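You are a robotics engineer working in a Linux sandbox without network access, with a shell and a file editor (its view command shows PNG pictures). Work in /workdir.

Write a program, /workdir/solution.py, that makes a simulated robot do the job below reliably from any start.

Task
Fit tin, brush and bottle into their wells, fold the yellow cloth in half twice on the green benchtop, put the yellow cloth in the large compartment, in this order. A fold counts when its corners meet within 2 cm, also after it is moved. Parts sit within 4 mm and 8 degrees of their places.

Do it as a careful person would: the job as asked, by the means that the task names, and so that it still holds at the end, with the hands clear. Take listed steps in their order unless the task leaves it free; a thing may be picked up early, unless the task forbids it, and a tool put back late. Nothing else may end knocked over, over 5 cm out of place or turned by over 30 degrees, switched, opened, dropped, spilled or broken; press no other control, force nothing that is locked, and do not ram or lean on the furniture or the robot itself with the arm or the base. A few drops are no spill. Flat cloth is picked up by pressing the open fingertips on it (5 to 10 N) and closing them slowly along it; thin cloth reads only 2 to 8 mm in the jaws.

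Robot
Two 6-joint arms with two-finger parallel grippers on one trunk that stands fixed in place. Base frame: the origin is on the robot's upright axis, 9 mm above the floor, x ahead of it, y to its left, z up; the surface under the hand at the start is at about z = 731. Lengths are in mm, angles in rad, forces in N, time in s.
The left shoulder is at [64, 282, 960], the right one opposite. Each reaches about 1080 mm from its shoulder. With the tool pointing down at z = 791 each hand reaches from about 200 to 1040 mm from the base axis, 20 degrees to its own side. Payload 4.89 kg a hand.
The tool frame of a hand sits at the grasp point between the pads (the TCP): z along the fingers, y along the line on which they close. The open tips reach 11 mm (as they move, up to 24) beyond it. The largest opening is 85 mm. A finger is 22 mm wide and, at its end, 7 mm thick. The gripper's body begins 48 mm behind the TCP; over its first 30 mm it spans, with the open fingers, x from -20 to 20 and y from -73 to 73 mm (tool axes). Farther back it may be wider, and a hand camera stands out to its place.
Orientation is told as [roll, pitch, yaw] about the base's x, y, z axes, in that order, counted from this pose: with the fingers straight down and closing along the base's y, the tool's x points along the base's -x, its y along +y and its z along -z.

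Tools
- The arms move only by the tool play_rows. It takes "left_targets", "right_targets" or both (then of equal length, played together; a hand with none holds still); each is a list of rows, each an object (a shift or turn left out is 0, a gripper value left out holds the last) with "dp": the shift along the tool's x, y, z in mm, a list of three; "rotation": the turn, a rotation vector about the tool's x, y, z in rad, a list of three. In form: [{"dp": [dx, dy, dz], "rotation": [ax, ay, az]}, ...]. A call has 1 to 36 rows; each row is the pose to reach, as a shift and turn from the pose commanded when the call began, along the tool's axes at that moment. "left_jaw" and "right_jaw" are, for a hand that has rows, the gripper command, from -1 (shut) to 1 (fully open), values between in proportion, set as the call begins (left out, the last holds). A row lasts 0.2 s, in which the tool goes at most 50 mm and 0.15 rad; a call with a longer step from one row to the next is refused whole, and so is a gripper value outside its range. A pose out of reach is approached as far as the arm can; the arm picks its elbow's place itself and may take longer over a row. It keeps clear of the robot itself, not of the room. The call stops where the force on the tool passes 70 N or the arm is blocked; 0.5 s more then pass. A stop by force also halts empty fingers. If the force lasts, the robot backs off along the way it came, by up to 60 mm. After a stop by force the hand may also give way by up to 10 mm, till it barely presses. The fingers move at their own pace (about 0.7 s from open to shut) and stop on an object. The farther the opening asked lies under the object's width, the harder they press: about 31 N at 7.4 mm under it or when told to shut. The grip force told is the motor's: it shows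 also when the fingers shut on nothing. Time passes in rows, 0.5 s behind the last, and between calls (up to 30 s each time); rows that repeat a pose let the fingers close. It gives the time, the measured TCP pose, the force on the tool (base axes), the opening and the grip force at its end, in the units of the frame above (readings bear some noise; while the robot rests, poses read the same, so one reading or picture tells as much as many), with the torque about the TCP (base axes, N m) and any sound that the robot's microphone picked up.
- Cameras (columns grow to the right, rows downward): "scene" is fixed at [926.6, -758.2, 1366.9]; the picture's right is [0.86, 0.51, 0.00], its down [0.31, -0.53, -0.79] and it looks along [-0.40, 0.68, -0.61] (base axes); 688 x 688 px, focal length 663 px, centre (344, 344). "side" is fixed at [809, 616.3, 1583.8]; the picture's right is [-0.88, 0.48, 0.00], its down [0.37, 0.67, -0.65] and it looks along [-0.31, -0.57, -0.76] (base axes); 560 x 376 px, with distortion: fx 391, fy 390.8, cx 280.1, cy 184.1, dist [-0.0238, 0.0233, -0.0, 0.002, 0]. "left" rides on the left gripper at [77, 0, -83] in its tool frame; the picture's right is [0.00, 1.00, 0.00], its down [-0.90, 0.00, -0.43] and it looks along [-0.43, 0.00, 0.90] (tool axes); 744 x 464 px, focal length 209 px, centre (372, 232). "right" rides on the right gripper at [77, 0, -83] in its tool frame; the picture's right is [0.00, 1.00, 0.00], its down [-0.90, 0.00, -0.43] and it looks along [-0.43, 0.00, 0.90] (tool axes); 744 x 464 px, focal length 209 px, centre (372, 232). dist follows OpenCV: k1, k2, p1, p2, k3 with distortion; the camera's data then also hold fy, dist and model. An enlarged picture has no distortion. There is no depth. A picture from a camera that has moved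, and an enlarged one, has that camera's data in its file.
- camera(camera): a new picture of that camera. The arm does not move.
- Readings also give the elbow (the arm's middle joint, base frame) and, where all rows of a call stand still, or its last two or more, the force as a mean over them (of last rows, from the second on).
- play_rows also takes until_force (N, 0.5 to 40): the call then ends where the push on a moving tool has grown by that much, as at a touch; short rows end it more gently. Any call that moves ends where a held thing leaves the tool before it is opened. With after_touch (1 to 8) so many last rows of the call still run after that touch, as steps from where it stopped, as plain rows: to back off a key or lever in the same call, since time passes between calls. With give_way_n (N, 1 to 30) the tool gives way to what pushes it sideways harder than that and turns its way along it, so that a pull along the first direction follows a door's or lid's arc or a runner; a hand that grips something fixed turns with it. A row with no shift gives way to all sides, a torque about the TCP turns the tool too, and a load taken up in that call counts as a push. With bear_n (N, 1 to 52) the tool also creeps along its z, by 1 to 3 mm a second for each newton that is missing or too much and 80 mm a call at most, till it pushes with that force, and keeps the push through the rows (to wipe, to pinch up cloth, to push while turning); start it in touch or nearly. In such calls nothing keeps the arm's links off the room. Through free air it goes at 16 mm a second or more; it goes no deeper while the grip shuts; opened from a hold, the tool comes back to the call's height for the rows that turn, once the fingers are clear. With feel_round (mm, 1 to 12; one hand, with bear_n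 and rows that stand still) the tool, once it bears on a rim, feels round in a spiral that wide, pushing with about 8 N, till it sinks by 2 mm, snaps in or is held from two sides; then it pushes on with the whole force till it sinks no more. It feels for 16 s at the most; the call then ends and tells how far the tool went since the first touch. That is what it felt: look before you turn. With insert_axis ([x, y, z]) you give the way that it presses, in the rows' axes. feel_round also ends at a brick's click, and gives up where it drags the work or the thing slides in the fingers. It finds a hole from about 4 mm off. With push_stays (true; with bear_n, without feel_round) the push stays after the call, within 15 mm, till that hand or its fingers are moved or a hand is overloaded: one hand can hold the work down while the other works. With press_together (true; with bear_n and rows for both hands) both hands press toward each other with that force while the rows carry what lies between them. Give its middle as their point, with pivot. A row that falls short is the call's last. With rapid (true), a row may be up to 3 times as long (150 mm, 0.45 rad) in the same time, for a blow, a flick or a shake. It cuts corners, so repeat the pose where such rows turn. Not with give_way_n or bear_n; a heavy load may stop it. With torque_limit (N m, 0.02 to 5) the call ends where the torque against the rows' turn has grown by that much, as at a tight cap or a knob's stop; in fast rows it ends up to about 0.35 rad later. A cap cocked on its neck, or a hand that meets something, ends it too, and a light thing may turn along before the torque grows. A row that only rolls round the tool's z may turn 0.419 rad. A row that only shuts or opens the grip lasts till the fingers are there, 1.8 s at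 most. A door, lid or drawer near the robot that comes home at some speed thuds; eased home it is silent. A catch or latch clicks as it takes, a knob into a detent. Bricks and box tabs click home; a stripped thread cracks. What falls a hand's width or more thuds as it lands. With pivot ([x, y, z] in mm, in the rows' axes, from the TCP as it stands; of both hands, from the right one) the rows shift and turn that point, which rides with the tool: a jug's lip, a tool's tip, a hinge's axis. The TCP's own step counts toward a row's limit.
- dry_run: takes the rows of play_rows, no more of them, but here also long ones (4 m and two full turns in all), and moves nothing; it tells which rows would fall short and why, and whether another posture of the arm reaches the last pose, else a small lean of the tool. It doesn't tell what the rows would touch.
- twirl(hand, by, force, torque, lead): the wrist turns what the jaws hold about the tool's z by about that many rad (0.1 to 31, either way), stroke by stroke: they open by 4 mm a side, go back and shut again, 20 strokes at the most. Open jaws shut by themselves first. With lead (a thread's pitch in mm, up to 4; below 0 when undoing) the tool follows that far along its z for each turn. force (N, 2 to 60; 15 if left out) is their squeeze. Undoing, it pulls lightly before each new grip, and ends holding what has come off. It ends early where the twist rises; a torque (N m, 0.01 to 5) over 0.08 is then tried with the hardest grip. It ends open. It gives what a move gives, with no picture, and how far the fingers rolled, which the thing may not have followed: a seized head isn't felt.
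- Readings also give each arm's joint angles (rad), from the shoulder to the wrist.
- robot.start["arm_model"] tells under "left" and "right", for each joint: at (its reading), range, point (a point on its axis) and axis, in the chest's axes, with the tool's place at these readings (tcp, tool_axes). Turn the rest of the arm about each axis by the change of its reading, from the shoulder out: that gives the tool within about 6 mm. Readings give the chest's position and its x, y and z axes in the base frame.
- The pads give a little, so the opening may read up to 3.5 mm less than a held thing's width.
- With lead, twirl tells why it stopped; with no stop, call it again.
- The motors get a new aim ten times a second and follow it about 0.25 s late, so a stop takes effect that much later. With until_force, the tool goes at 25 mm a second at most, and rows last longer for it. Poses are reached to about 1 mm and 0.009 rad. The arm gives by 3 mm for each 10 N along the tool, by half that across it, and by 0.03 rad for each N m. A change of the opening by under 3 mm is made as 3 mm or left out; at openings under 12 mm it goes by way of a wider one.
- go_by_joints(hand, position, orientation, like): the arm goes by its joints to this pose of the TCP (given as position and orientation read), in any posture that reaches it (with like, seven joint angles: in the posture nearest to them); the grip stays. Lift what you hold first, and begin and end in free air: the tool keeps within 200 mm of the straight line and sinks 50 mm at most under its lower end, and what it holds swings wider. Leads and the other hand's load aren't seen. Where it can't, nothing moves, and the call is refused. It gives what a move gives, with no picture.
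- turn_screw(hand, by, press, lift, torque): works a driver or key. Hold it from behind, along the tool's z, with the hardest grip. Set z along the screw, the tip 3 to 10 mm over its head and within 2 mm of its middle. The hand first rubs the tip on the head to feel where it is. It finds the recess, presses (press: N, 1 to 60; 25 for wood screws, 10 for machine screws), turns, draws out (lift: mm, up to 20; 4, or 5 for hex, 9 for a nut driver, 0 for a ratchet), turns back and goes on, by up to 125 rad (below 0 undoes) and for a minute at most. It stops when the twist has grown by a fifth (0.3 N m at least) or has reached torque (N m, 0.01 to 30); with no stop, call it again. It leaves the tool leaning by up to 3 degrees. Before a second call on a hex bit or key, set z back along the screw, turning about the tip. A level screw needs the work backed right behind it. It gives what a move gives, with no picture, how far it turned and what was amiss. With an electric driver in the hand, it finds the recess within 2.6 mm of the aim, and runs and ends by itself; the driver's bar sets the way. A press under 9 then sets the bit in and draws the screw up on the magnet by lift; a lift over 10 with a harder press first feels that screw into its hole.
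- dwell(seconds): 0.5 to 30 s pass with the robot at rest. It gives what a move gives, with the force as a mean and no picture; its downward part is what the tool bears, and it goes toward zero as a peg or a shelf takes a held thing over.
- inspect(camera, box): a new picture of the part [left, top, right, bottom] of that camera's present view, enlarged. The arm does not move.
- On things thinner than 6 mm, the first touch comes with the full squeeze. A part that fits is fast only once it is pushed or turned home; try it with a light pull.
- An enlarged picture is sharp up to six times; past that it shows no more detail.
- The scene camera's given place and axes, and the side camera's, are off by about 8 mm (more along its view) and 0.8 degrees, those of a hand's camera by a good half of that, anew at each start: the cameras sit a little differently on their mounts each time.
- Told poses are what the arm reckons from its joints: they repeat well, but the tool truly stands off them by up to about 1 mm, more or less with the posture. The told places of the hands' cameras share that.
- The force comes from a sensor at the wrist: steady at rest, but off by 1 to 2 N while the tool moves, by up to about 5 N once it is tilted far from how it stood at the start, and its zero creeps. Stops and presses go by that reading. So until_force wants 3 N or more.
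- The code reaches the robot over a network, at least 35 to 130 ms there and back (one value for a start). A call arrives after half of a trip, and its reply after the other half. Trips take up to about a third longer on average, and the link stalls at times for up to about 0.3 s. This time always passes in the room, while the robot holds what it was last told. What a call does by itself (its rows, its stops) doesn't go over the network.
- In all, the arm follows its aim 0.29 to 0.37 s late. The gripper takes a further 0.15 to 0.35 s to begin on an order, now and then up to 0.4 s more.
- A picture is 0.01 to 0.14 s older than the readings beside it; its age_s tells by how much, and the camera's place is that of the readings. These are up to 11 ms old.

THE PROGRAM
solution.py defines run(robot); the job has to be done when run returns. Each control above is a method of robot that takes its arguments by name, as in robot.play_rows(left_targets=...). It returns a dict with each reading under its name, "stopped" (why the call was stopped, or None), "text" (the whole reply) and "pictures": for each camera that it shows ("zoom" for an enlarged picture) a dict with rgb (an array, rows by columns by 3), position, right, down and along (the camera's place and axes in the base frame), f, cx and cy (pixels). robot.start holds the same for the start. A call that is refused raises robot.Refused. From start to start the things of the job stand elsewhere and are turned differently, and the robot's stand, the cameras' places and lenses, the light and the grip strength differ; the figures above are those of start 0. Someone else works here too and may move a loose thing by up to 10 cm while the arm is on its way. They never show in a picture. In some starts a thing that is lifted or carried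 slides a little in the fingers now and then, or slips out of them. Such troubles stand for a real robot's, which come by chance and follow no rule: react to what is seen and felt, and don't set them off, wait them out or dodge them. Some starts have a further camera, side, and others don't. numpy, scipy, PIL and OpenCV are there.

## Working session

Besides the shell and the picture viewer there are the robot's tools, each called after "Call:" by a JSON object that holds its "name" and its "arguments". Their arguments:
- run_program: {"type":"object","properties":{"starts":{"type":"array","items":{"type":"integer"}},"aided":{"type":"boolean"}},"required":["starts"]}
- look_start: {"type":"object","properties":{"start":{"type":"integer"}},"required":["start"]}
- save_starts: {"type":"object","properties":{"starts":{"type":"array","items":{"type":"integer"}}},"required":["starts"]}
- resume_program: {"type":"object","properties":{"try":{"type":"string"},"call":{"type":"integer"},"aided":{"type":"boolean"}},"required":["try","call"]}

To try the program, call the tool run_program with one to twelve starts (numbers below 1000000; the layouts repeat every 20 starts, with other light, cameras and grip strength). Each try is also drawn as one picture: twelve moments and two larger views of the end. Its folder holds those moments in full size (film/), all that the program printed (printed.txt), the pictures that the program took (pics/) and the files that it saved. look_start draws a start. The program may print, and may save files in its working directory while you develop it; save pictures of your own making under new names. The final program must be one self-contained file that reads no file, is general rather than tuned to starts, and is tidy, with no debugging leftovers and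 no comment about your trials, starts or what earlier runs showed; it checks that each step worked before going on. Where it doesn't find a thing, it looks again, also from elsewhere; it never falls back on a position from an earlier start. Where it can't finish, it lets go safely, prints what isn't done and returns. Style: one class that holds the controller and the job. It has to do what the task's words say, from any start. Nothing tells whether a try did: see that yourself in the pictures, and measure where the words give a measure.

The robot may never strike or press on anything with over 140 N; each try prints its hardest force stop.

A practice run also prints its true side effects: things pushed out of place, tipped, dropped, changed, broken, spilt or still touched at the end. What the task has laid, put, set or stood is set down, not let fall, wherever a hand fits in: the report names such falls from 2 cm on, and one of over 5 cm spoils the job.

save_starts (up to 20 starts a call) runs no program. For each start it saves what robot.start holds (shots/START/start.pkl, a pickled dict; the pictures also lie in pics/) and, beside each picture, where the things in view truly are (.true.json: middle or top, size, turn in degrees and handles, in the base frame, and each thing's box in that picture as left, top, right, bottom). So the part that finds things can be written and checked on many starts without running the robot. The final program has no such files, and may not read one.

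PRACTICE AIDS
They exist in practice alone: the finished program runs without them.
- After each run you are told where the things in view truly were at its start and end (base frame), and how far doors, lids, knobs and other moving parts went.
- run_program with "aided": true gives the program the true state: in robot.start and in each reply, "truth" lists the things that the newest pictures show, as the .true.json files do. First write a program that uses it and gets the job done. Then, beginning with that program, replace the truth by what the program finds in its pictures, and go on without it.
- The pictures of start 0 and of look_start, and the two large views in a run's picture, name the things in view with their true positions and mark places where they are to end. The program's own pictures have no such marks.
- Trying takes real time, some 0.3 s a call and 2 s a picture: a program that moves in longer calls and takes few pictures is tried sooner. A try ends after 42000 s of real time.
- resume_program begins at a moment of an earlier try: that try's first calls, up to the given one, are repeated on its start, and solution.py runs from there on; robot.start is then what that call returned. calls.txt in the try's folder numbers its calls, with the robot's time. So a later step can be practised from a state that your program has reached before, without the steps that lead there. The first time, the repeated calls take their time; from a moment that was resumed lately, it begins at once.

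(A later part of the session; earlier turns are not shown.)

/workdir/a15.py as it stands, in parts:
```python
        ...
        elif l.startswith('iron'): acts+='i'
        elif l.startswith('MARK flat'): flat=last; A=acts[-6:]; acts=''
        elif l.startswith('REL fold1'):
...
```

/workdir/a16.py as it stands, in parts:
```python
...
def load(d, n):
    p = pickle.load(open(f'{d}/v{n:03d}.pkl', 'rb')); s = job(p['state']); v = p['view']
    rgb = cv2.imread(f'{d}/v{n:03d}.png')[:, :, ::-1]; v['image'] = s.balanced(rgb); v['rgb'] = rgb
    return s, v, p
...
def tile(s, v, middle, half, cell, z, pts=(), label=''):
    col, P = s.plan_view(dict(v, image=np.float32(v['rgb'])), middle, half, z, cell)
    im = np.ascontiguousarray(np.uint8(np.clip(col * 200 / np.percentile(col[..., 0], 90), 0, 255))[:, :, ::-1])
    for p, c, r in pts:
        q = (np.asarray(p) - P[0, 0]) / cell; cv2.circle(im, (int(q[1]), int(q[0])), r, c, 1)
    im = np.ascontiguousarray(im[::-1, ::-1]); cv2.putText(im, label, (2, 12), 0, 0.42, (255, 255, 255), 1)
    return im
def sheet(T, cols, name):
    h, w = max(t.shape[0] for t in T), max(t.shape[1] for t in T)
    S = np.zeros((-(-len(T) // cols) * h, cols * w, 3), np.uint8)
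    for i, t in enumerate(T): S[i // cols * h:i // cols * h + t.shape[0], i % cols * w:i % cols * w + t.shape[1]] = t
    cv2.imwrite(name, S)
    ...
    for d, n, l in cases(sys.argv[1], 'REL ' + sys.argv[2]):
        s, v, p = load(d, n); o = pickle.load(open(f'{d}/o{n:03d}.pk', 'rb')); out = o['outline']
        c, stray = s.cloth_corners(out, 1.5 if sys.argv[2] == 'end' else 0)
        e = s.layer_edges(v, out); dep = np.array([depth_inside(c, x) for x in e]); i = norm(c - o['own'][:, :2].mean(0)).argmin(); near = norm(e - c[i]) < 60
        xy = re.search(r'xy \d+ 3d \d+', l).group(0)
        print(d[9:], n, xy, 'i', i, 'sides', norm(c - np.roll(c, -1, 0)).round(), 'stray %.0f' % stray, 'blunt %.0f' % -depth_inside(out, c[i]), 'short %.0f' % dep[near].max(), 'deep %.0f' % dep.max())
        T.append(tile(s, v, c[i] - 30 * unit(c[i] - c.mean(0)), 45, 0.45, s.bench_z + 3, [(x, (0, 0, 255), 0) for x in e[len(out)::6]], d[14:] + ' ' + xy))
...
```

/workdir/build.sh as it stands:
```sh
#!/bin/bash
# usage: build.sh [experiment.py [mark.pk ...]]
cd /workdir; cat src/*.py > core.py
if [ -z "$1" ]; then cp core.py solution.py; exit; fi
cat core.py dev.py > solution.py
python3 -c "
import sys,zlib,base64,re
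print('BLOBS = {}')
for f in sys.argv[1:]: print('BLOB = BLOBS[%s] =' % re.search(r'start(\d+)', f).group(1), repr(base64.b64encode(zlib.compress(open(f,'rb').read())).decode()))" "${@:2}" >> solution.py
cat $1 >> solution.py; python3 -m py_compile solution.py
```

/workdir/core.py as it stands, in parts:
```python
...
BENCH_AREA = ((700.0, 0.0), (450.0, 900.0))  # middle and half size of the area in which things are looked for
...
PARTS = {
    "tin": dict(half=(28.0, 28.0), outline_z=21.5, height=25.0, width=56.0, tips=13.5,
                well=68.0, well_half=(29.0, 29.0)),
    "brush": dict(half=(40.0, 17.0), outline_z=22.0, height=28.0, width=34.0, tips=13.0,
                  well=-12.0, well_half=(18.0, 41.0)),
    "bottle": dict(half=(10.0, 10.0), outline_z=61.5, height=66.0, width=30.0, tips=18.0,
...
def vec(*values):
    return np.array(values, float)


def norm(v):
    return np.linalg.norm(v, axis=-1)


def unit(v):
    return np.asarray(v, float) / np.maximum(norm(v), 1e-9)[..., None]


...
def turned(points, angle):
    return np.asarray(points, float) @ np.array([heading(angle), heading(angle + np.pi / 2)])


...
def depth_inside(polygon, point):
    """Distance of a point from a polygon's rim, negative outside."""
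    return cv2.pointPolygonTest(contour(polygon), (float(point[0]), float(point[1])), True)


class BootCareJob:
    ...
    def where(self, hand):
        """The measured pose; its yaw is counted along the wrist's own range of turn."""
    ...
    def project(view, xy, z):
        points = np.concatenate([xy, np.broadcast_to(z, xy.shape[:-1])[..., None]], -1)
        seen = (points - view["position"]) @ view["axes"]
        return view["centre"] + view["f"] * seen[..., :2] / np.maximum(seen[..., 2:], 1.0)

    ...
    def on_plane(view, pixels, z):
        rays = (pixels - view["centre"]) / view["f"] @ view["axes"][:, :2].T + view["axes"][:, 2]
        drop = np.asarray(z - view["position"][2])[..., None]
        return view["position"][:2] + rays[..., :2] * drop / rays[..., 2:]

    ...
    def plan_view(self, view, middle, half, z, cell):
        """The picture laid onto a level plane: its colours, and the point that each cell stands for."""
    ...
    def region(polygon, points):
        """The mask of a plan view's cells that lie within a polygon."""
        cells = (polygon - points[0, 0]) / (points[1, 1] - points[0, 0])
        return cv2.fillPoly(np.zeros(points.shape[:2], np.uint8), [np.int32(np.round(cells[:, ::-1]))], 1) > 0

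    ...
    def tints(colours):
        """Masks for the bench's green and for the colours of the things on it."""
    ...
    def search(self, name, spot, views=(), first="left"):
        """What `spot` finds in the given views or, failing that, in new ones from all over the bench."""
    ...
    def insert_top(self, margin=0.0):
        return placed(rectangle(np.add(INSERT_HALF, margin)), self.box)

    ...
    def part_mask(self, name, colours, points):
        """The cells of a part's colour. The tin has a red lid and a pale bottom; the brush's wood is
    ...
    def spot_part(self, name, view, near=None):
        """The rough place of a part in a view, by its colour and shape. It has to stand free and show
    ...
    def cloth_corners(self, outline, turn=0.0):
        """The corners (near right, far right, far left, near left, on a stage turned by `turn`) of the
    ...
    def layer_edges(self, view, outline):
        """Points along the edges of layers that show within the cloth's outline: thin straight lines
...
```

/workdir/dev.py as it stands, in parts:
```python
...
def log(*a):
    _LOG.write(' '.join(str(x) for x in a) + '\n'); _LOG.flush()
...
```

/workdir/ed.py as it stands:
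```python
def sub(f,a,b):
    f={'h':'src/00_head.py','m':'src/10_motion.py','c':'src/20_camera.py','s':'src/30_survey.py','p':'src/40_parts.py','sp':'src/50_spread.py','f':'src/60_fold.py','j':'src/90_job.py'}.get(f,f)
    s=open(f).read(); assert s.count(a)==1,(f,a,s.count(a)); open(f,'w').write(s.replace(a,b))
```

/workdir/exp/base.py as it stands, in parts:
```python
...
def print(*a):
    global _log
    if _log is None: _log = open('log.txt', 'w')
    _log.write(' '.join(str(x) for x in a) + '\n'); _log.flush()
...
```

View /workdir/view/m.jpg

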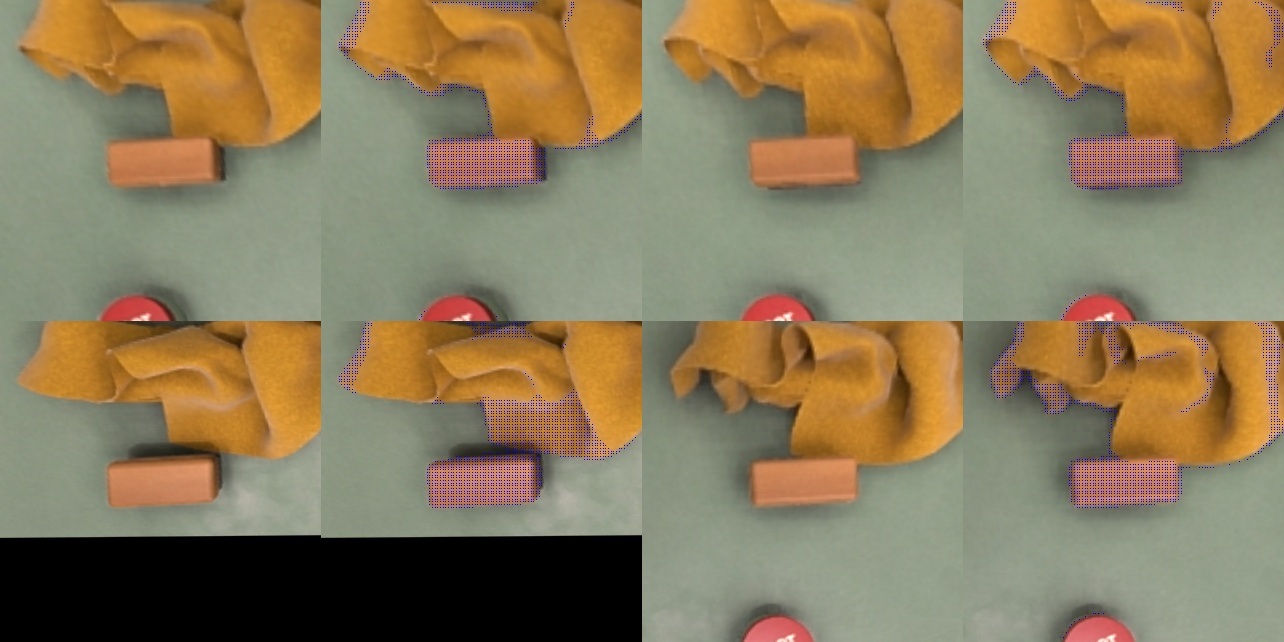

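```bash
cd /workdir && cat > a23.py <<'EOF'
from a16 import *
from multiprocessing import Pool
def scores(s,v):
    name='brush'; part=PARTS[name]; cell=2.0; middle,half=BENCH_AREA
    colours, points = s.plan_view(v, middle, half, s.bench_z + part["outline_z"], cell)
    mask, on_bench = s.part_mask(name, colours, points), s.region(s.bench, points)
    patches = ndimage.label(s.tints(colours)["warm"] & on_bench)[0]
    free = np.bincount(patches.ravel())[patches] * cell ** 2 < 7000
    allowed = ndimage.binary_erosion(on_bench, iterations=10)
    allowed &= ~s.tints(s.plan_view(v, middle, half, s.bench_z, cell)[0])["bench"]
    offsets = np.dstack(np.mgrid[-28:29, -28:29]) * cell; S=[]
    for angle in np.arange(0, np.pi, np.pi / 18):
        beyond = (abs(turned(offsets, -angle)) - part["half"]).max(axis=-1)
        inner, ring = beyond < -1, (beyond > 3) & (beyond < 12)
        S.append(cv2.filter2D(np.float32(mask), -1, inner / inner.sum() - 0.9 * ring / ring.sum()) * allowed)
    return np.max(S,0),points,free
def one(a):
    d,n=a
    try:
        s,v,p=load(d,n); tr=p['truth']; t=[x for k,x in tr.items() if 'brush' in k][0]; tin=[x for k,x in tr.items() if 'tin' in k and 'centre' in x][0]
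        s.places['tin']=vec(*tin['centre'][:2],0)
        S,P,free=scores(s,v); near=norm(P-t['centre'][:2])<45
        f=np.where(near,0,S); i=np.unravel_index(f.argmax(),f.shape); tt=np.where(near,S,0); j=np.unravel_index(tt.argmax(),f.shape)
        return d[5:],n,round(float(tt.max()),2),bool(free[j]),round(float(f.max()),2),bool(free[i]),P[i]
    except Exception as e: return None
if __name__=='__main__':
    J=[]
    for d in sorted(glob.glob('runs/*_start*')):
        try: L=open(d+'/log.txt').read()
        except: continue
        m=re.search(r'search\(the cloth, fn, \(<view (\d+)>',L)
        if m: J.append((d,int(m.group(1))))
    J+= [('runs/109_start57',n) for n in range(30,58,3)]
    Rr=[r for r in Pool(8).map(one,J) if r]
    print(len(Rr))
    print('true sorted',sorted(r[2] for r in Rr)[:30])
    print('not free',[r[:3] for r in Rr if not r[3]])
    for r in sorted(Rr,key=lambda r:-r[4])[:14]: print(r)
EOF
nproc; time python3 a23.py
```

```text
2
62
true sorted [0.0, 0.0, 0.02, 0.79, 0.79, 0.81, 0.86, 0.87, 0.88, 0.91, 0.92, 0.92, 0.94, 0.94, 0.94, 0.95, 0.95, 0.96, 0.96, 0.96, 0.97, 0.97, 0.97, 0.97, 0.97, 0.98, 0.98, 0.98, 0.98, 0.98]
not free [('109_start57', 28, 0.95), ('109_start57', 30, 0.98), ('109_start57', 33, 0.81), ('109_start57', 36, 0.86), ('109_start57', 39, 0.02), ('109_start57', 42, 0.98), ('109_start57', 45, 0.0), ('109_start57', 48, 0.79), ('109_start57', 51, 0.79), ('109_start57', 54, 0.97), ('109_start57', 57, 0.0)]
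('056_start19', 28, 1.0, True, 0.83, False, array([536., 232.]))
('056_start0', 28, 0.99, True, 0.78, False, array([758., 330.]))
('104_start38', 28, 1.0, True, 0.78, False, array([754.,  -4.]))
('109_start58', 28, 1.0, True, 0.77, False, array([754.,  -2.]))
('059_start0', 28, 0.98, True, 0.76, False, array([830., 152.]))
('109_start57', 36, 0.86, False, 0.76, False, array([576., 348.]))
('058_start0', 28, 0.98, True, 0.75, False, array([830., 152.]))
('104_start26', 28, 0.88, True, 0.75, False, array([662., 500.]))
('109_start40', 28, 0.97, True, 0.75, False, array([830., 152.]))
('060_start22', 28, 0.92, True, 0.74, False, array([ 806., -174.]))
('060_start26', 28, 0.87, True, 0.74, False, array([662., 498.]))
('104_start22', 28, 0.91, True, 0.74, False, array([ 814., -182.]))
('109_start48', 28, 1.0, True, 0.74, False, array([762., -44.]))
('109_start53', 39, 0.92, True, 0.74, False, array([814., -32.]))
real	0m15.629s
user	0m29.102s
sys	0m1.130s
```

```bash
cd /workdir && cat > a24.py <<'EOF'
from a23 import *
def one(a):
    d,n=a
    try:
        s,v,p=load(d,n); tr=p['truth']; t=[x for k,x in tr.items() if 'brush' in k][0]; tin=[x for k,x in tr.items() if 'tin' in k and 'centre' in x][0]
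        s.places['tin']=vec(*tin['centre'][:2],0)
        S,P,free=scores(s,v); near=norm(P-t['centre'][:2])<45
        f=np.where(near,0,S); i=np.unravel_index(f.argmax(),f.shape); tt=np.where(near,S,0); j=np.unravel_index(tt.argmax(),f.shape)
        col,_=s.plan_view(v,*BENCH_AREA,s.bench_z+22,2.0); ti=s.tints(col)
        warm = ti["warm"] & ~ti["red"] & s.region(s.bench, P) & ~s.region(s.insert_top(2), P)
        lv=np.sort(ti["yellowness"][warm & ~ti["dark"]])[::-1]; L=max(lv[1250],0.42)
        def m(k): w=norm(P-P[k])<13; return round(float(np.median(ti['yellowness'][w])/L),2), round(float(np.median(ti['redness'][w]/np.maximum(ti['yellowness'][w],.01))),2)
        return d[5:],n,round(float(tt.max()),2),m(j),round(float(f.max()),2),m(i),round(float(L),2)
    except Exception as e: return None
if __name__=='__main__':
    J=[]
    for d in sorted(glob.glob('runs/*_start*')):
        try: L=open(d+'/log.txt').read()
        except: continue
        m=re.search(r'search\(the cloth, fn, \(<view (\d+)>',L)
        if m: J.append((d,int(m.group(1))))
    J+= [('runs/109_start57',n) for n in range(30,58,3)]
    Rr=[r for r in Pool(2).map(one,J) if r]
    for r in Rr:
        if r[2]>0.5: print(*r)
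EOF
python3 a24.py | tr -d "(),'" | column -c 200
```

```text
bash: column: command not found
```

```bash
cd /workdir && python3 a24.py | tr -d "(),'" | sed 's/_start/_/' | paste - - -
```

```text
055_12 28 1.0 0.1 4.06 0.71 0.98 0.4 0.82	056_0 28 0.99 0.3 1.73 0.78 0.4 1.15 0.72	056_1 28 0.99 0.15 2.12 0.72 0.55 0.46 1.34
056_15 28 0.97 0.37 1.09 0.7 0.52 0.58 0.94	056_19 28 1.0 0.34 1.42 0.83 1.0 0.38 0.88	056_2 28 0.96 0.41 2.27 0.69 0.91 0.85 0.48
056_3 28 0.96 0.23 1.9 0.42 0.2 1.09 0.93	056_7 28 0.99 0.09 5.29 0.61 0.98 0.38 0.96	056_8 28 1.0 0.14 3.69 0.7 0.5 0.93 0.8
058_0 28 0.98 0.33 1.63 0.75 0.77 0.68 0.7	058_2 28 0.94 0.44 2.3 0.73 0.95 0.92 0.46	058_7 28 1.0 0.1 4.45 0.71 0.99 0.41 0.95
058_8 28 1.0 0.19 3.02 0.72 0.44 1.04 0.78	058_9 28 0.99 0.35 1.44 0.55 0.54 0.86 0.76	059_0 28 0.98 0.34 1.62 0.76 0.77 0.67 0.7
059_9 28 0.99 0.35 1.42 0.56 0.53 0.88 0.76	060_21 28 0.99 0.2 2.14 0.62 0.9 0.46 0.95	060_22 28 0.92 0.3 1.77 0.74 0.8 0.57 0.92
060_23 28 0.99 0.23 1.27 0.52 0.25 0.77 1.34	060_24 28 0.96 0.15 6.04 0.67 0.48 1.34 0.54	060_25 28 0.99 0.07 6.18 0.62 1.01 0.35 1.02
060_26 28 0.87 0.28 1.8 0.74 0.82 0.55 0.99	060_27 28 1.0 0.13 4.22 0.69 0.98 0.54 0.82	060_28 28 1.0 0.21 2.89 0.71 0.46 1.17 0.63
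060_29 28 0.98 0.15 3.0 0.57 0.56 0.87 0.96	060_30 28 1.0 0.57 1.02 0.68 0.61 0.89 0.64	060_31 28 0.99 0.22 2.29 0.71 0.57 0.68 0.71
060_33 28 0.97 0.39 1.35 0.72 0.57 0.78 0.66	104_22 28 0.91 0.3 1.79 0.74 1.05 0.45 0.92	104_25 28 0.98 0.07 6.37 0.62 1.01 0.35 1.02
104_26 28 0.88 0.28 1.83 0.75 0.77 0.59 0.98	104_27 28 1.0 0.13 4.21 0.7 0.98 0.54 0.82	104_29 28 0.98 0.16 2.96 0.56 0.49 0.94 0.96
104_30 28 1.0 0.58 1.01 0.67 0.55 0.95 0.64	104_31 28 0.99 0.23 2.28 0.72 1.06 0.48 0.71	104_32 28 1.0 0.11 3.14 0.69 0.94 0.34 0.96
104_34 28 1.0 0.11 2.81 0.73 0.62 0.4 1.28	104_36 28 1.0 0.2 3.27 0.73 0.83 0.77 0.6	104_38 28 1.0 0.28 1.86 0.78 0.78 0.68 0.76
104_39 28 1.0 0.07 5.93 0.63 0.86 0.5 0.97	109_40 28 0.97 0.31 1.66 0.75 0.79 0.48 0.9	109_41 36 0.95 0.52 1.41 0.62 0.89 0.67 0.69
109_42 28 0.94 0.34 1.42 0.65 0.52 0.72 0.77	109_43 28 1.0 0.27 1.66 0.47 0.2 0.84 0.88	109_44 28 0.97 0.27 1.58 0.65 0.47 0.79 0.94
109_48 28 1.0 0.19 3.41 0.74 0.57 1.11 0.65	109_49 28 0.98 0.08 4.95 0.7 0.8 0.44 1.29	109_50 28 1.0 0.16 2.22 0.7 0.47 0.81 1.07
109_53 39 0.92 0.59 1.04 0.74 0.58 0.75 0.74	109_55 28 0.94 0.15 3.66 0.72 1.0 0.54 0.91	109_57 28 0.95 0.31 1.83 0.48 0.48 1.01 0.87
109_58 28 1.0 0.1 5.84 0.77 0.74 0.82 0.76	109_57 30 0.98 0.33 1.77 0.32 0.8 0.68 0.86	109_57 33 0.81 0.37 1.59 0.63 0.91 0.56 0.86
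109_57 36 0.86 0.21 2.46 0.76 0.98 0.53 0.88	109_57 42 0.98 0.29 1.91 0.47 0.39 1.01 0.87	109_57 48 0.79 0.36 1.86 0.67 0.88 0.69 0.72
109_57 51 0.79 0.38 1.7 0.72 0.62 0.83 0.75	109_57 54 0.97 0.16 3.05 0.67 0.98 0.5 0.87	
```

```bash
cd /workdir && cp -r src src_old_109 && python3 - <<'EOF'
from ed import sub
sub('p','''        """The rough place of a part in a view, by its colour and shape. It has to stand free and show
        clearly, unless it is looked for `near` the place where it should be."""''','''        """The rough place of a part in a view, by its colour and shape. It has to show clearly, and the
        more so beside the cloth, unless it is looked for `near` the place where it should be."""''')
sub('p','''            patches = ndimage.label(self.tints(colours)["warm"] & on_bench)[0]
            mask &= np.bincount(patches.ravel())[patches] * cell ** 2 < 7000
''','''            tints = self.tints(colours)
            patches = ndimage.label(tints["warm"] & on_bench)[0]
            stands_free = np.bincount(patches.ravel())[patches] * cell ** 2 < 7000
            mask = mask * np.where(stands_free, 1.0, 0.72 * (tints["redness"] > 0.9 * tints["yellowness"]))
''')
EOF
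./build.sh; cat > a25.py <<'EOF'
from a23 import *
import a23
def one(a):
    d,n=a
    try:
        s,v,p=load(d,n); tr=p['truth']; t=[x for k,x in tr.items() if 'brush' in k][0]; tin=[x for k,x in tr.items() if 'tin' in k and 'centre' in x][0]
    except Exception: return None
    s.places['tin']=vec(*tin['centre'][:2],0)
    r=s.spot_part('brush',v)
    pm=s.part_mask
    s.part_mask=lambda n,c,p:(pm(n,c,p)&(s.tints(c)['redness']>0.9*s.tints(c)['yellowness']))
    S,P,free=scores(s,v); near=norm(P-t['centre'][:2])<45
    return d[5:].replace('_start','_'),n,None if r is None else int(norm(r[:2]-t['centre'][:2])),round(float(S[near].max()),2),round(float(S[~near].max()),2)
if __name__=='__main__':
    J=[]
    for d in sorted(glob.glob('runs/*_start*')):
        try: L=open(d+'/log.txt').read()
        except: continue
        m=re.search(r'search\(the cloth, fn, \(<view (\d+)>',L)
        if m: J.append((d,int(m.group(1))))
    J+= [('runs/109_start57',n) for n in range(30,58,3)]
    for r in Pool(2).map(one,J):
        if r: print(*r)
EOF
python3 a25.py | paste - - - - - -
```

```text
055_12 28 1 1.0 0.35	056_0 28 1 0.99 0.51	056_1 28 1 0.99 0.62	056_15 28 1 0.97 0.32	056_19 28 1 1.0 0.33	056_2 28 2 0.96 0.67
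056_3 28 3 0.96 0.36	056_7 28 2 0.99 0.31	056_8 28 0 1.0 0.36	058_0 28 1 0.98 0.59	058_2 28 2 0.94 0.6	058_7 28 0 1.0 0.31
058_8 28 0 1.0 0.43	058_9 28 1 0.99 0.34	059_0 28 1 0.98 0.6	059_9 28 1 0.99 0.33	060_21 28 1 0.99 0.32	060_22 28 0 0.92 0.44
060_23 28 2 0.99 0.35	060_24 28 1 0.96 0.54	060_25 28 0 0.99 0.33	060_26 28 1 0.87 0.3	060_27 28 0 1.0 0.33	060_28 28 0 1.0 0.49
060_29 28 1 0.98 0.34	060_30 28 1 1.0 0.38	060_31 28 0 0.99 0.33	060_33 28 2 0.97 0.37	104_22 28 2 0.91 0.45	104_25 28 2 0.98 0.33
104_26 28 1 0.88 0.33	104_27 28 0 1.0 0.32	104_29 28 1 0.98 0.34	104_30 28 1 1.0 0.4	104_31 28 0 0.99 0.33	104_32 28 1 1.0 0.31
104_34 28 1 1.0 0.22	104_36 28 2 1.0 0.64	104_38 28 1 1.0 0.52	104_39 28 1 1.0 0.29	109_40 28 1 0.97 0.36	109_41 36 2 0.95 0.41
109_42 28 2 0.94 0.25	109_43 28 1 1.0 0.32	109_44 28 1 0.97 0.31	109_48 28 0 1.0 0.56	109_49 28 2 0.98 0.31	109_50 28 1 1.0 0.32
109_53 39 0 0.92 0.42	109_55 28 1 0.94 0.41	109_57 28 3 0.95 0.37	109_58 28 2 1.0 0.59	109_57 30 1 0.98 0.32	109_57 33 3 0.86 0.42
109_57 36 3 0.97 0.33	109_57 39 None 0.03 0.55	109_57 42 1 0.98 0.38	109_57 45 None 0.0 0.18	109_57 48 None 0.8 0.47	109_57 51 None 0.8 0.41
109_57 54 1 0.97 0.36	109_57 57 None 0.0 0.05				
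```

```bash
cd /workdir && cut -c1-170 runs/109_start49/log.txt | sed -n '/MARK parts/,$p' | grep -v -E "^MARK|^W " | sed -e 's/quad//' | head -150
```

```text
SEE [115 298s] (-59 438 1) (-104 315 6) (4 181 1) (-156 344 1) open 0.3  [153. 308. 223.  87.] stray 29 [13. 15. 20. -1.]
  pinch ['l3:2', 'r2:6'] [3.1, 1.6]
  lay_out True 185.0
SEE [134 361s] (-17 319 1) (21 126 10) (-285 93 5) (-273 231 22) open 0.63  [315. 251. 277. 171.] stray 40 [ 1. 15. 14. -5.]
  pinch ['l1:49', 'r2:32'] [0.0, 2.3]
SEE [149 403s] (-10 314 1) (12 126 15) (-288 90 2) (-275 216 21) open 0.63  [317. 244. 279. 186.] stray 30 [ 15.  23.  10. -15.]
  pinch ['l0:3', 'r3:44'] [1.6, 2.9]
  lay_out True 271.0
SEE [167 452s] (-238 287 1) (62 209 4) (-21 -94 2) (-311 -1 1) open 0.97  [301. 312. 314. 311.] stray 10 [ 4.  2.  1. 10.]
  pinch ['l1:0', 'r2:1'] [2.1, 0.0]
SEE [181 484s] (-229 286 1) (58 207 1) (-2 -88 3) (-302 -9 1) open 0.98  [307. 313. 309. 315.] stray 13 [ 5.  4. 13.  8.]
  pinch ['l1:1', 'r2:1'] [2.3, 1.6]
  lay_out True 291.0
SEE [197 530s] (54 312 10) (-242 288 14) (-240 -15 1) (39 35 1) open 0.98  [312. 314. 310. 314.] stray 25 [ 1. 25.  3. 14.]
  iron
  iron
SEE [224 578s] (56 312 10) (-251 298 9) (-239 -15 1) (42 33 1) open 0.99  [312. 315. 314. 314.] stray 22 [ 1. 22.  4.  4.]
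  pinch ['l0:1', 'r3:21'] [1.6, 3.1]
  lay_out True 257.0
SEE [240 624s] (-239 278 1) (10 253 4) (15 -56 1) (-231 2 11) open 0.92  [300. 315. 284. 315.] stray 32 [32.  3.  5.  7.]
  pinch ['l3:17', 'r2:14'] [2.9, 2.3]
  lay_out True 243.0
SEE [256 671s] (39 315 1) (60 6 1) (-247 3 1) (-233 259 19) open 0.95  [314. 316. 309. 305.] stray 34 [ 9.  8.  7. 34.]
  iron
  iron
  iron
  iron
SEE [311 790s] (44 315 1) (64 3 1) (-248 6 1) (-256 280 23) open 0.98  [312. 320. 315. 302.] stray 10 [ 2.  7.  5. 10.]
ABOVE left 316 curl 3.9 z 1 in 2
ABOVE right 321 curl 7.0 z 1 in 6
REL down (0 0 1) (-10 -11 25) (-2 0 7) (0 0 6) base [ 10. 381.]
REL fold1 (0 0 1) (-11 -11 25) (-2 0 6) (0 0 5) base [ 10. 380.]
SEE [335 862s] (10 380 1) (-299 332 5) (-301 332 6) (-1 369 25) open 0.51  [320. 158. 313. 156.] stray 17 [15.  1.  4.  1.]
REL judged (0 0 1) (-11 -11 25) (-2 0 6) (0 0 5) base [ 10. 380.]
JUDGE -3.6
WIDTHS [2.3, 2.3] (26 0 -40) (26 0 -27)
REL fold2 (0 0 1) (-9 -5 19) (-11 9 46) (-18 9 39) xy 19 3d 47 base [  7. 376.]
REL down (0 0 1) (-9 -5 19) (-11 9 46) (-18 9 39) xy 19 3d 47 base [  7. 376.]
SEE [349 902s] (7 376 1) (-1 384 15) (10 385 20) (4 375 3) open 0.27  [161. 167. 165. 156.] stray 11 [ 1. 11.  1.  2.]
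REL judged (0 0 1) (-3 -1 3) (5 9 20) (-6 10 15) xy 12 3d 21 base [  7. 376.]
JUDGE 1.0
REOPEN
SEE [353 912s] (7 376 1) (-1 384 15) (10 385 20) (4 375 3) open 0.27  [157. 171. 164. 156.] stray 11 [ 2. 11.  0.  2.]
  pinch [None] [2.1]
  trail
SEE [366 953s] (-113 192 1) (-89 319 7) (-82 123 1) (-173 68 26) open 0.37  [135. 336. 159. 225.] stray 40 [16. 40. 32. 23.]
  pinch ['l1:26', 'r2:47'] [3.9, 2.3]
  lay_out True 274.0
SEE [382 1001s] (-43 260 1) (-195 274 1) (-129 24 2) (-113 -9 1) open 0.6  [175. 310. 213. 313.] stray 28 [11. 28.  6.  9.]
  pinch ['l1:54', 'r2:126'] [3.1, 2.9]
  lay_out True 268.0
SEE [398 1042s] (-49 202 3) (-176 296 1) (-128 14 2) (-111 -6 1) open 0.57  [178. 268. 222. 319.] stray 29 [ 7. 29.  1. 14.]
  pinch ['l1:67', 'r2:128'] [2.3, 2.3]
  lay_out True 272.0
SEE [414 1082s] (-45 208 28) (-176 301 1) (-126 0 4) (-106 -8 1) open 0.58  [177. 270. 217. 320.] stray 27 [ 7. 27.  2. 13.]
  pinch ['l0:23', 'r2:123'] [2.9, 2.3]
  lay_out True 314.0
SEE [430 1128s] (-253 278 6) (-130 230 9) (-142 16 11) (-142 61 1) open 0.35  [133. 205. 149. 335.] stray 27 [14.  3. 12. -3.]
  pinch ['l1:57', 'r2:119'] [4.4, 2.9]
  lay_out True 247.0
SEE [446 1173s] (-79 262 1) (-183 278 26) (-281 21 7) (-179 106 1) open 0.3  [ 43. 273. 146. 302.] stray 47 [-6.  4. -2. 18.]
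  pinch ['l0:2', 'r2:1'] [2.9, 1.6]
  lay_out False 314.0
  trail
SEE [465 1234s] (-83 342 11) (-102 132 1) (-182 7 23) (-71 100 1) open 0.37  [148. 147. 224. 413.] stray 20 [20.  9.  5. 16.]
  pinch ['l0:6', 'r3:94'] [2.9, 2.3]
  lay_out True 311.0
SEE [481 1280s] (-234 276 16) (-103 141 2) (-153 81 11) (-170 43 2) open 0.54  [237. 214. 196. 337.] stray 34 [10. 34. 15. 17.]
  pinch ['l0:27', 'r3:109'] [3.6, 2.3]
  lay_out True 311.0
SEE [497 1321s] (-228 278 17) (-51 144 1) (-132 55 12) (-161 48 2) open 0.58  [201. 188. 279. 351.] stray 26 [10. 14. 26. 24.]
  pinch ['l1:27', 'r3:118'] [8.3, 2.3]
  lay_out True 265.0
SEE [513 1370s] (26 175 14) (-218 283 27) (-153 75 2) (-122 -17 10) open 0.68  [182. 284. 294. 315.] stray 30 [16. 30.  5. 20.]
  pinch ['l1:11', 'r0:3'] [2.1, 1.6]
  lay_out True 259.0
SEE [529 1420s] (-241 -5 1) (-261 287 1) (29 332 1) (23 58 20) open 0.93  [320. 307. 290. 311.] stray 34 [ 8. 34.  9. 13.]
  pinch ['l2:5', 'r3:22'] [2.1, 3.1]
  lay_out True 244.0
SEE [545 1467s] (37 -59 3) (53 234 11) (-244 274 7) (-240 -11 1) open 0.94  [314. 309. 297. 315.] stray 36 [36.  6. 10.  8.]
  iron
  iron
  iron
SEE [586 1548s] (19 -68 4) (36 226 8) (-267 264 7) (-270 -32 1) open 0.94  [313. 311. 297. 314.] stray 21 [21.  5. 12.  5.]
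  iron
SEE [605 1590s] (-16 -93 3) (-6 204 9) (-311 226 7) (-305 -64 1) open 0.94  [315. 310. 300. 303.] stray 20 [20.  7. 11.  5.]
  pinch ['l1:10', 'r0:2'] [2.3, 1.6]
  lay_out True 268.0
SEE [621 1636s] (-243 -15 1) (-248 278 8) (56 305 1) (44 11 19) open 0.95  [321. 314. 294. 308.] stray 24 [11. 24.  6.  8.]
  iron
  iron
  iron
SEE [667 1741s] (-286 23 1) (-267 304 11) (31 322 1) (20 17 22) open 0.94  [322. 320. 289. 296.] stray 14 [ 4. 10.  6.  5.]
  pinch ['l2:1', 'r3:8'] [2.1, 2.1]
  lay_out True 271.0
REOPEN
SEE [683 1786s] (66 -22 6) (53 270 7) (-246 286 7) (-249 -22 6) open 0.97  [318. 309. 299. 316.] stray 13 [ 5.  1. 13.  6.]
  pinch [None] [2.9]
  trail
SEE [696 1829s] (-87 90 1) (-50 194 1) (-83 255 1) (-129 133 1) open 0.28  [127. 250. 115. 223.] stray 34 [22.  9. 34.  5.]
  pinch ['l2:83', 'r0:36'] [2.3, 2.3]
  lay_out True 265.0
SEE [712 1874s] (-189 33 4) (-78 207 9) (-182 222 8) (-157 127 6) open 0.39  [ 92. 245. 189. 324.] stray 25 [10.  3.  7. 25.]
  pinch ['l2:84', 'r0:45'] [2.9, 2.3]
  lay_out True 302.0
SEE [728 1921s] (-204 19 24) (-162 199 12) (-210 224 40) (-65 175 27) open 0.46  [176. 173. 238. 383.] stray 39 [39. 11. 20. 39.]
  pinch ['l3:26', 'r0:53'] [2.3, 2.9]
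  lay_out True 216.0
SEE [744 1966s] (-216 41 16) (-94 112 1) (52 187 11) (-233 270 1) open 0.61  [260. 132. 327. 299.] stray 36 [ 9. -2. 12. 36.]
  pinch ['l3:28', 'r2:1'] [2.3, 1.6]
  lay_out True 246.0
SEE [760 2017s] (37 288 30) (50 16 1) (-249 -12 1) (-210 268 9) open 0.94  [292. 305. 320. 317.] stray 31 [ 6. 10. 20. 31.]
  pinch ['l0:14', 'r1:12'] [2.1, 2.9]
  lay_out True 253.0
SEE [776 2063s] (-239 287 1) (-232 6 18) (39 -53 10) (27 230 1) open 0.95  [291. 318. 317. 312.] stray 30 [16.  2. 30.  9.]
  pinch ['l3:21', 'r2:3'] [2.9, 2.1]
  lay_out True 259.0
VERDICT tin [0.6 0.9] foot 18 tilt 0
VERDICT brush [ 0.3 -0.5] foot 18 tilt 0
VERDICT bottle [-0.1  0.2] foot 18 tilt 0
END 2109.6 real 3360.339522600174 cpu 15.417750278
```

```bash
cd /workdir && python3 - <<'EOF'
from ed import sub
sub('p','1.0, 0.72 * (tints','1.0, 0.8 * (tints')
EOF
for r in 09{5,6,7,8,9} 10{0,1,2,3,4,9}; do for d in runs/${r}_start*; do grep -E "REL (patted|stowed|final|end|seen2|judged)" $d/log.txt | grep xy | sed -E 's/REL ([a-z0-9]{3})[a-z0-9]* .*xy ([0-9]+) 3d ([0-9]+).*/\1:\2\/\3/' | tr '\n' ' ' | sed -e "s|^|${d#runs/} |" -e 's/$/\n/'; done; done | grep -v '^$' | head -90
```

```text
095_start1 sto:23/23 
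096_start1 sto:14/15 
097_start1 sto:14/15 
098_start1 sto:21/21 
099_start1 sto:13/15 
100_start2 see:16/30 sto:22/32 end:22/32 
101_start2 see:18/18 sto:11/13 end:11/13 
102_start0 see:8/12 sto:9/15 end:9/15 see:21/22 sto:32/34 end:32/34 see:41/41 sto:36/36 end:36/36 
102_start1 see:11/11 sto:8/8 end:8/8 see:17/18 sto:13/13 end:13/13 
102_start10 see:12/18 sto:9/14 end:9/14 see:18/19 sto:18/20 end:18/20 see:15/15 sto:10/12 end:10/12 
102_start12 see:13/22 sto:19/28 end:19/28 see:18/21 sto:12/16 end:12/16 
102_start13 see:14/16 sto:5/10 end:5/10 see:15/16 sto:10/13 end:10/13 see:56/73 sto:31/31 end:31/31 
102_start15 see:14/15 sto:13/14 end:13/14 see:18/20 sto:9/12 end:9/12 see:15/15 sto:9/10 end:9/10 
102_start17 see:12/16 sto:8/17 end:8/17 see:14/15 sto:11/13 end:11/13 
102_start3 see:26/28 sto:10/13 end:10/13 see:21/23 sto:10/12 end:10/12 see:36/39 sto:9/12 end:9/12 
102_start4 see:34/34 sto:4/7 end:4/7 
102_start5 see:14/24 sto:21/30 end:21/30 see:10/11 sto:7/8 end:7/8 
102_start6 see:16/23 sto:21/27 end:21/27 see:12/13 sto:8/11 end:8/11 
102_start8 see:18/18 sto:13/13 end:13/13 see:14/19 sto:7/14 end:7/14 
103_start2 jud:17/18 pat:16/16 sto:15/15 jud:15/15 
104_start22 jud:31/32 pat:31/32 sto:8/10 jud:8/10 fin:8/10 
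104_start25 jud:7/11 pat:7/11 sto:10/18 jud:10/18 fin:10/18 
104_start26 jud:12/15 pat:13/16 sto:8/13 jud:8/13 fin:8/13 
104_start27 jud:12/12 pat:12/12 sto:13/13 jud:13/13 fin:13/13 
104_start29 jud:33/35 pat:34/36 sto:7/14 jud:7/14 fin:7/14 
104_start30 jud:17/19 pat:17/18 sto:20/20 jud:20/20 fin:20/20 
104_start31 jud:15/16 pat:14/14 sto:11/13 jud:11/13 jud:9/15 pat:9/15 sto:8/15 jud:8/15 fin:8/15 
104_start32 jud:14/16 pat:15/16 sto:10/10 jud:10/10 fin:10/10 
104_start34 jud:8/16 pat:10/13 sto:10/18 jud:10/18 fin:10/18 
104_start36 jud:13/13 pat:12/13 sto:6/6 jud:6/6 fin:6/6 
104_start38 jud:15/23 pat:12/21 sto:15/23 jud:15/23 fin:15/23 
104_start39 jud:10/14 pat:10/14 sto:9/11 jud:9/11 fin:9/11 
109_start40 jud:10/12 pat:10/12 sto:8/11 jud:8/11 fin:8/11 
109_start41 jud:16/18 pat:16/17 sto:10/14 jud:10/14 fin:10/14 
109_start42 jud:33/34 pat:33/34 sto:8/12 jud:8/12 fin:8/12 
109_start43 jud:4/9 pat:5/9 sto:9/12 jud:9/12 fin:9/12 
109_start44 jud:14/15 pat:14/15 sto:6/7 jud:6/7 fin:6/7 
109_start48 jud:13/14 pat:13/14 sto:10/14 jud:10/14 fin:10/14 
109_start49 jud:12/21 
109_start50 jud:14/16 pat:15/16 sto:11/12 jud:11/12 fin:11/12 
109_start53 jud:20/24 pat:20/24 sto:18/21 jud:18/21 fin:18/21 
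109_start55 jud:13/13 pat:15/15 sto:7/10 jud:7/10 fin:7/10 
```

```bash
cd /workdir && grep -n "LANDING_SHIFT =" src_old_102/00_head.py src_old_104/00_head.py runs/104_start22/solution.py runs/102_start0/solution.py runs/109_start40/solution.py; cat > a26.py <<'EOF'
import sys,glob,re,numpy as np
np.set_printoptions(precision=1,suppress=True,linewidth=200)
B=[];E=[]
for r in sys.argv[1:]:
  for d in sorted(glob.glob(f'runs/{r}_start*')):
    b=None
    for l in open(d+'/log.txt'):
        P=lambda:np.array([[float(x) for x in m.split()] for m in re.findall(r'\(([-\d ]+)\)',l)])
        if l.startswith('REL patted'): b=P()
        if l.startswith('REL stowed') and b is not None:
            e=P(); f=lambda p:' '.join('(%d %d %d)'%tuple(x) for x in p); D=lambda p:np.linalg.norm(p[:,None]-p[None],axis=-1).max()
            print(d[5:],f(b),'%d'%D(b),' -> ',f(e),'%d'%D(e))
            if D(b)<28: B.append(b)
            E.append(e); b=None
B=np.array(B);E=np.array(E)
print('bench',B.mean(0).ravel(),B.std(0).ravel());print('box',E.mean(0).ravel(),E.std(0).ravel())
for dx in (0,-2,-4,-6):
  for dy in (2,0,-2,-4):
    o=[]
    for A in (B,E):
        A=A.copy();A[:,2:,:2]+=(dx,dy);d=np.linalg.norm(A[:,:,None]-A[:,None],axis=-1).max((1,2));o.append('mean %.1f top %s'%(d.mean(),np.sort(d)[-4:]))
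    print(dx,dy,*o)
EOF
python3 a26.py 103 104 109
```

```text
src_old_102/00_head.py:52:LANDING_SHIFT = {"left": (-2.0, 3.0), "right": (6.0, 3.0)}
src_old_104/00_head.py:52:LANDING_SHIFT = {"left": (-4.0, 1.0), "right": (4.0, 1.0)}  # from the grips' mirror images: ahead and aside
runs/104_start22/solution.py:52:LANDING_SHIFT = {"left": (-4.0, 1.0), "right": (4.0, 1.0)}  # from the grips' mirror images: ahead and aside
runs/102_start0/solution.py:52:LANDING_SHIFT = {"left": (-2.0, 3.0), "right": (6.0, 3.0)}
runs/109_start40/solution.py:52:LANDING_SHIFT = {"left": (-4.0, 1.0), "right": (4.0, 1.0)}  # from the grips' mirror images: ahead and aside
103_start2 (0 0 1) (0 0 3) (16 5 1) (13 10 5) 16  ->  (0 0 5) (-2 6 6) (3 13 5) (-2 15 10) 15
104_start22 (0 0 0) (19 13 2) (23 20 0) (24 22 8) 33  ->  (0 0 4) (1 -5 6) (5 3 6) (3 4 12) 11
104_start25 (0 0 0) (2 2 6) (4 6 8) (-2 7 8) 10  ->  (0 0 4) (1 -2 12) (2 -3 14) (-8 -3 20) 18
104_start26 (0 0 1) (2 0 2) (10 6 3) (8 11 10) 16  ->  (0 0 5) (3 -2 7) (8 2 8) (5 4 17) 13
104_start27 (0 0 2) (6 -3 3) (9 5 3) (9 9 3) 12  ->  (0 0 8) (9 -7 7) (13 0 8) (12 -1 10) 13
104_start29 (0 0 1) (18 11 2) (27 19 4) (27 21 11) 35  ->  (0 0 5) (0 -7 9) (6 -3 13) (1 -2 19) 14
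104_start30 (0 0 0) (4 2 0) (10 10 0) (13 12 6) 18  ->  (0 0 4) (14 -12 4) (20 -2 4) (19 -1 10) 20
104_start31 (0 0 0) (-2 6 0) (9 11 4) (0 14 5) 14  ->  (0 0 4) (-1 -4 6) (5 -9 12) (-5 -4 12) 13
104_start31 (0 0 0) (1 2 6) (8 6 10) (8 6 12) 15  ->  (0 0 4) (0 -5 12) (2 -7 14) (-2 -8 17) 15
104_start32 (0 0 1) (7 0 3) (10 8 2) (13 9 7) 16  ->  (0 0 5) (7 -4 6) (10 3 5) (9 2 9) 10
104_start34 (0 0 0) (5 2 1) (9 5 2) (0 7 12) 13  ->  (0 0 4) (0 -3 10) (3 -6 10) (-7 -6 20) 18
104_start36 (0 0 0) (5 -1 2) (10 1 2) (11 7 3) 13  ->  (0 0 4) (4 -2 5) (6 -3 7) (3 -1 8) 7
104_start38 (0 0 0) (-1 2 2) (1 12 2) (-8 10 18) 22  ->  (0 0 4) (-1 -1 10) (1 -1 12) (-14 -4 22) 23
104_start39 (0 0 2) (1 2 4) (8 1 4) (7 8 11) 13  ->  (0 0 9) (1 -2 10) (9 -4 9) (4 3 16) 11
109_start40 (0 0 2) (1 -1 4) (10 -3 9) (7 4 7) 12  ->  (0 0 7) (2 -1 9) (6 -6 15) (-1 -4 13) 11
109_start41 (0 0 1) (4 1 3) (6 12 4) (7 15 6) 17  ->  (0 0 6) (1 -2 7) (1 5 16) (-1 8 17) 14
109_start42 (0 0 1) (19 12 2) (20 19 1) (26 22 9) 34  ->  (0 0 5) (2 -5 8) (5 -1 9) (4 3 16) 12
109_start43 (0 0 2) (-3 -4 2) (0 -1 4) (-1 1 10) 9  ->  (0 0 6) (-1 -5 6) (0 -10 8) (-5 -8 14) 12
109_start44 (0 0 1) (2 3 3) (10 7 4) (10 10 6) 15  ->  (0 0 5) (0 -5 7) (6 -3 9) (2 -1 11) 7
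109_start48 (0 0 1) (5 3 1) (13 6 4) (10 8 5) 14  ->  (0 0 8) (0 -2 10) (5 -9 18) (-3 -7 18) 14
109_start50 (0 0 0) (7 -2 0) (8 11 1) (9 12 7) 16  ->  (0 0 4) (7 -4 4) (8 7 6) (8 6 11) 12
109_start53 (0 0 1) (7 -1 4) (20 4 6) (19 6 15) 24  ->  (0 0 5) (5 -10 9) (16 -8 16) (13 -6 21) 21
109_start55 (0 0 2) (8 2 6) (5 12 2) (7 13 4) 14  ->  (0 0 6) (5 -4 12) (2 -2 12) (-2 -4 14) 9
bench [0.  0.  0.8 3.  0.8 2.8 8.8 6.2 3.8 7.  8.9 8. ] [0.  0.  0.8 3.1 2.3 1.8 4.4 4.3 2.6 6.2 3.3 3.9]
box [ 0.   0.   5.3  2.5 -3.8  7.9  6.2 -1.9 10.3  1.4 -0.7 14.7] [0.  0.  1.5 3.8 3.4 2.4 4.8 5.5 3.9 7.3 5.5 4.1]
0 2 mean 16.8 top [19.1 20.  23.1 24.9] mean 14.0 top [17.9 20.  21.  22.9]
0 0 mean 15.6 top [17.3 18.7 22.1 24.4] mean 13.9 top [18.5 20.1 21.5 23.2]
0 -2 mean 14.6 top [16.4 17.5 21.3 23.9] mean 14.2 top [19.2 20.4 22.1 23.6]
0 -4 mean 13.9 top [16.2 16.4 20.6 23.7] mean 14.7 top [20.1 20.9 22.9 24.2]
-2 2 mean 16.0 top [18.4 18.8 23.4 23.8] mean 13.7 top [18.8 18.9 19.8 24.2]
-2 0 mean 14.7 top [16.6 17.3 22.8 22.9] mean 13.6 top [19.1 19.3 20.3 24.4]
-2 -2 mean 13.6 top [14.8 16.  22.1 22.4] mean 13.9 top [19.5 20.  21.  24.8]
-2 -4 mean 12.9 top [14.2 14.9 21.4 22.1] mean 14.3 top [20.1 20.9 21.8 25.4]
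-4 2 mean 15.5 top [17.7 18.  22.  24.7] mean 14.2 top [18.8 19.8 20.  25.5]
-4 0 mean 14.2 top [16.1 16.2 21.4 23.8] mean 13.9 top [19.3 20.2 20.3 25.8]
-4 -2 mean 13.1 top [14.5 14.7 20.9 23.1] mean 14.0 top [20.  20.6 21.  26.2]
-4 -4 mean 12.2 top [13.5 14.2 20.6 22.4] mean 14.4 top [20.9 21.2 21.8 26.7]
-6 2 mean 15.3 top [17.8 17.9 20.7 25.8] mean 14.9 top [19.4 21.  21.3 27. ]
-6 0 mean 14.0 top [16.2 16.3 20.  24.9] mean 14.6 top [18.5 21.5 21.5 27.2]
-6 -2 mean 12.9 top [14.5 15.8 19.5 24.2] mean 14.7 top [19.2 21.8 22.1 27.6]
-6 -4 mean 12.0 top [12.8 15.6 19.2 23.6] mean 15.0 top [20.1 22.4 22.9 28.1]
```

```bash
cd /workdir && ./build.sh; cat > a27.py <<'EOF'
from a16 import *
np.set_printoptions(precision=0,suppress=True,linewidth=200)
T=[]
for r in sys.argv[1:]:
  for d in sorted(glob.glob(f'runs/{r}_start*')):
    L=open(d+'/log.txt').read().split('\n'); flat=None
    for i,l in enumerate(L):
        if l.startswith('SEE'): last=l; n=int(re.search(r'\[(\d+) ',l).group(1))
        if l.startswith('MARK flat'): flat=np.array([float(x) for x in re.search(r'quad \[(.*?)\]',last).group(1).split()])
        if l.startswith('REL judged') and 'xy' in l:
            box=any(x.startswith('REL stowed') for x in L[i-4:i])
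            s,v,p=load(d,n); o=pickle.load(open(f'{d}/o{n:03d}.pk','rb')); out=o['outline']
            c,stray=s.cloth_corners(out,1.57 if box else 0); S=np.roll(c,-1,0)-c
            ang=np.degrees(np.arccos((unit(S)*unit(-np.roll(S,1,0))).sum(1)))-90
            e=s.layer_edges(v,out); dep=np.array([depth_inside(c,x) for x in e]); near=norm(e-c[2])<60
            if box:
                print(d[14:],'box' if box else 'ben',l[11:l.index('base')],'flat %.0f'%flat.mean(),norm(S),ang,'short %.0f'%dep[near].max(),'blunt %.0f'%-depth_inside(out,c[2]),L[i+1][6:])
                own=s.on_plane(v,s.project(v,o['own'][:,:2],o['own'][:,2]),s.bench_z+3)
                T.append(tile(s,v,c[2]-25*unit(c[2]-c.mean(0)),40,0.4,s.bench_z+3,[(x,(255,0,0),2) for x in own],d[14:]+' '+re.search(r'xy \d+ 3d \d+',l).group(0)))
sheet(T,7,'view/m.jpg')
EOF
python3 a27.py 104 109
```

```text
22 box (0 0 4) (1 -5 6) (5 3 6) (3 4 12) xy 8 3d 10  flat 314 [162. 165. 168. 159.] [ 2.  0. -3.  0.] short 7 blunt 7 -5.5
25 box (0 0 4) (1 -2 12) (2 -3 14) (-8 -3 20) xy 10 3d 18  flat 313 [156. 162. 164. 154.] [ 2.  1. -4.  1.] short 11 blunt 2 -2.4
26 box (0 0 5) (3 -2 7) (8 2 8) (5 4 17) xy 8 3d 13  flat 314 [161. 167. 167. 146.] [ 4. -2. -5.  3.] short 3 blunt 5 -7.1
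27 box (0 0 8) (9 -7 7) (13 0 8) (12 -1 10) xy 13 3d 13  flat 314 [153. 164. 171. 143.] [10. -3. -5. -2.] short 4 blunt 5 -6.5
29 box (0 0 5) (0 -7 9) (6 -3 13) (1 -2 19) xy 7 3d 14  flat 314 [161. 163. 167. 162.] [ 1.  1. -2. -1.] short 5 blunt 4 -8.3
30 box (0 0 4) (14 -12 4) (20 -2 4) (19 -1 10) xy 20 3d 20  flat 314 [152. 159. 174. 145.] [ 6.  3. -7. -1.] short 5 blunt 7 -4.9
31 box (0 0 4) (-1 -4 6) (5 -9 12) (-5 -4 12) xy 11 3d 13  flat 313 [143. 146. 168. 158.] [-4. 14. -9. -1.] short 11 blunt 10 0.0
31 box (0 0 4) (0 -5 12) (2 -7 14) (-2 -8 17) xy 8 3d 15  flat 312 [155. 161. 164. 155.] [ 3.  1. -3. -1.] short 10 blunt 4 -3.3
32 box (0 0 5) (7 -4 6) (10 3 5) (9 2 9) xy 10 3d 10  flat 314 [162. 154. 165. 149.] [ 2. -1. -1.  0.] short 3 blunt 5 -7.4
34 box (0 0 4) (0 -3 10) (3 -6 10) (-7 -6 20) xy 10 3d 18  flat 313 [155. 161. 166. 155.] [ 3.  1. -3. -1.] short 9 blunt 4 -4.6
36 box (0 0 4) (4 -2 5) (6 -3 7) (3 -1 8) xy 6 3d 6  flat 313 [155. 164. 167. 152.] [ 4.  1. -5.  0.] short 4 blunt 6 -5.6
38 box (0 0 4) (-1 -1 10) (1 -1 12) (-14 -4 22) xy 15 3d 23  flat 314 [150. 165. 165. 156.] [ 3.  3. -6.  0.] short 13 blunt 6 -1.0
39 box (0 0 9) (1 -2 10) (9 -4 9) (4 3 16) xy 9 3d 11  flat 314 [163. 163. 165. 158.] [ 1. -1. -1.  0.] short 4 blunt 2 -9.2
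40 box (0 0 7) (2 -1 9) (6 -6 15) (-1 -4 13) xy 8 3d 11  flat 314 [158. 167. 168. 152.] [ 5. -1. -4.  1.] short 10 blunt 8 -3.6
41 box (0 0 6) (1 -2 7) (1 5 16) (-1 8 17) xy 10 3d 14  flat 314 [160. 171. 167. 147.] [ 6. -4. -5.  3.] short 4 blunt 6 -6.2
42 box (0 0 5) (2 -5 8) (5 -1 9) (4 3 16) xy 8 3d 12  flat 313 [161. 163. 165. 161.] [ 0.  1. -2.  0.] short 1 blunt 1 -10.7
43 box (0 0 6) (-1 -5 6) (0 -10 8) (-5 -8 14) xy 9 3d 12  flat 315 [158. 165. 162. 160.] [ 2. -0. -2. -0.] short 9 blunt 3 -4.5
44 box (0 0 5) (0 -5 7) (6 -3 9) (2 -1 11) xy 6 3d 7  flat 312 [158. 161. 166. 159.] [ 1.  2. -2. -1.] short 2 blunt 3 -8.6
48 box (0 0 8) (0 -2 10) (5 -9 18) (-3 -7 18) xy 10 3d 14  flat 314 [154. 167. 165. 152.] [ 6. -2. -3. -1.] short 9 blunt 5 -4.6
50 box (0 0 4) (7 -4 4) (8 7 6) (8 6 11) xy 11 3d 12  flat 314 [162. 149. 165. 163.] [-4.  6. -0. -1.] short 2 blunt 4 -8.2
53 box (0 0 5) (5 -10 9) (16 -8 16) (13 -6 21) xy 18 3d 21  flat 314 [159. 169. 169. 152.] [ 6. -2. -4.  0.] short 10 blunt 5 -4.0
55 box (0 0 6) (5 -4 12) (2 -2 12) (-2 -4 14) xy 7 3d 10  flat 312 [156. 162. 161. 159.] [-0.  2. -3.  1.] short 8 blunt 4 -5.2
```

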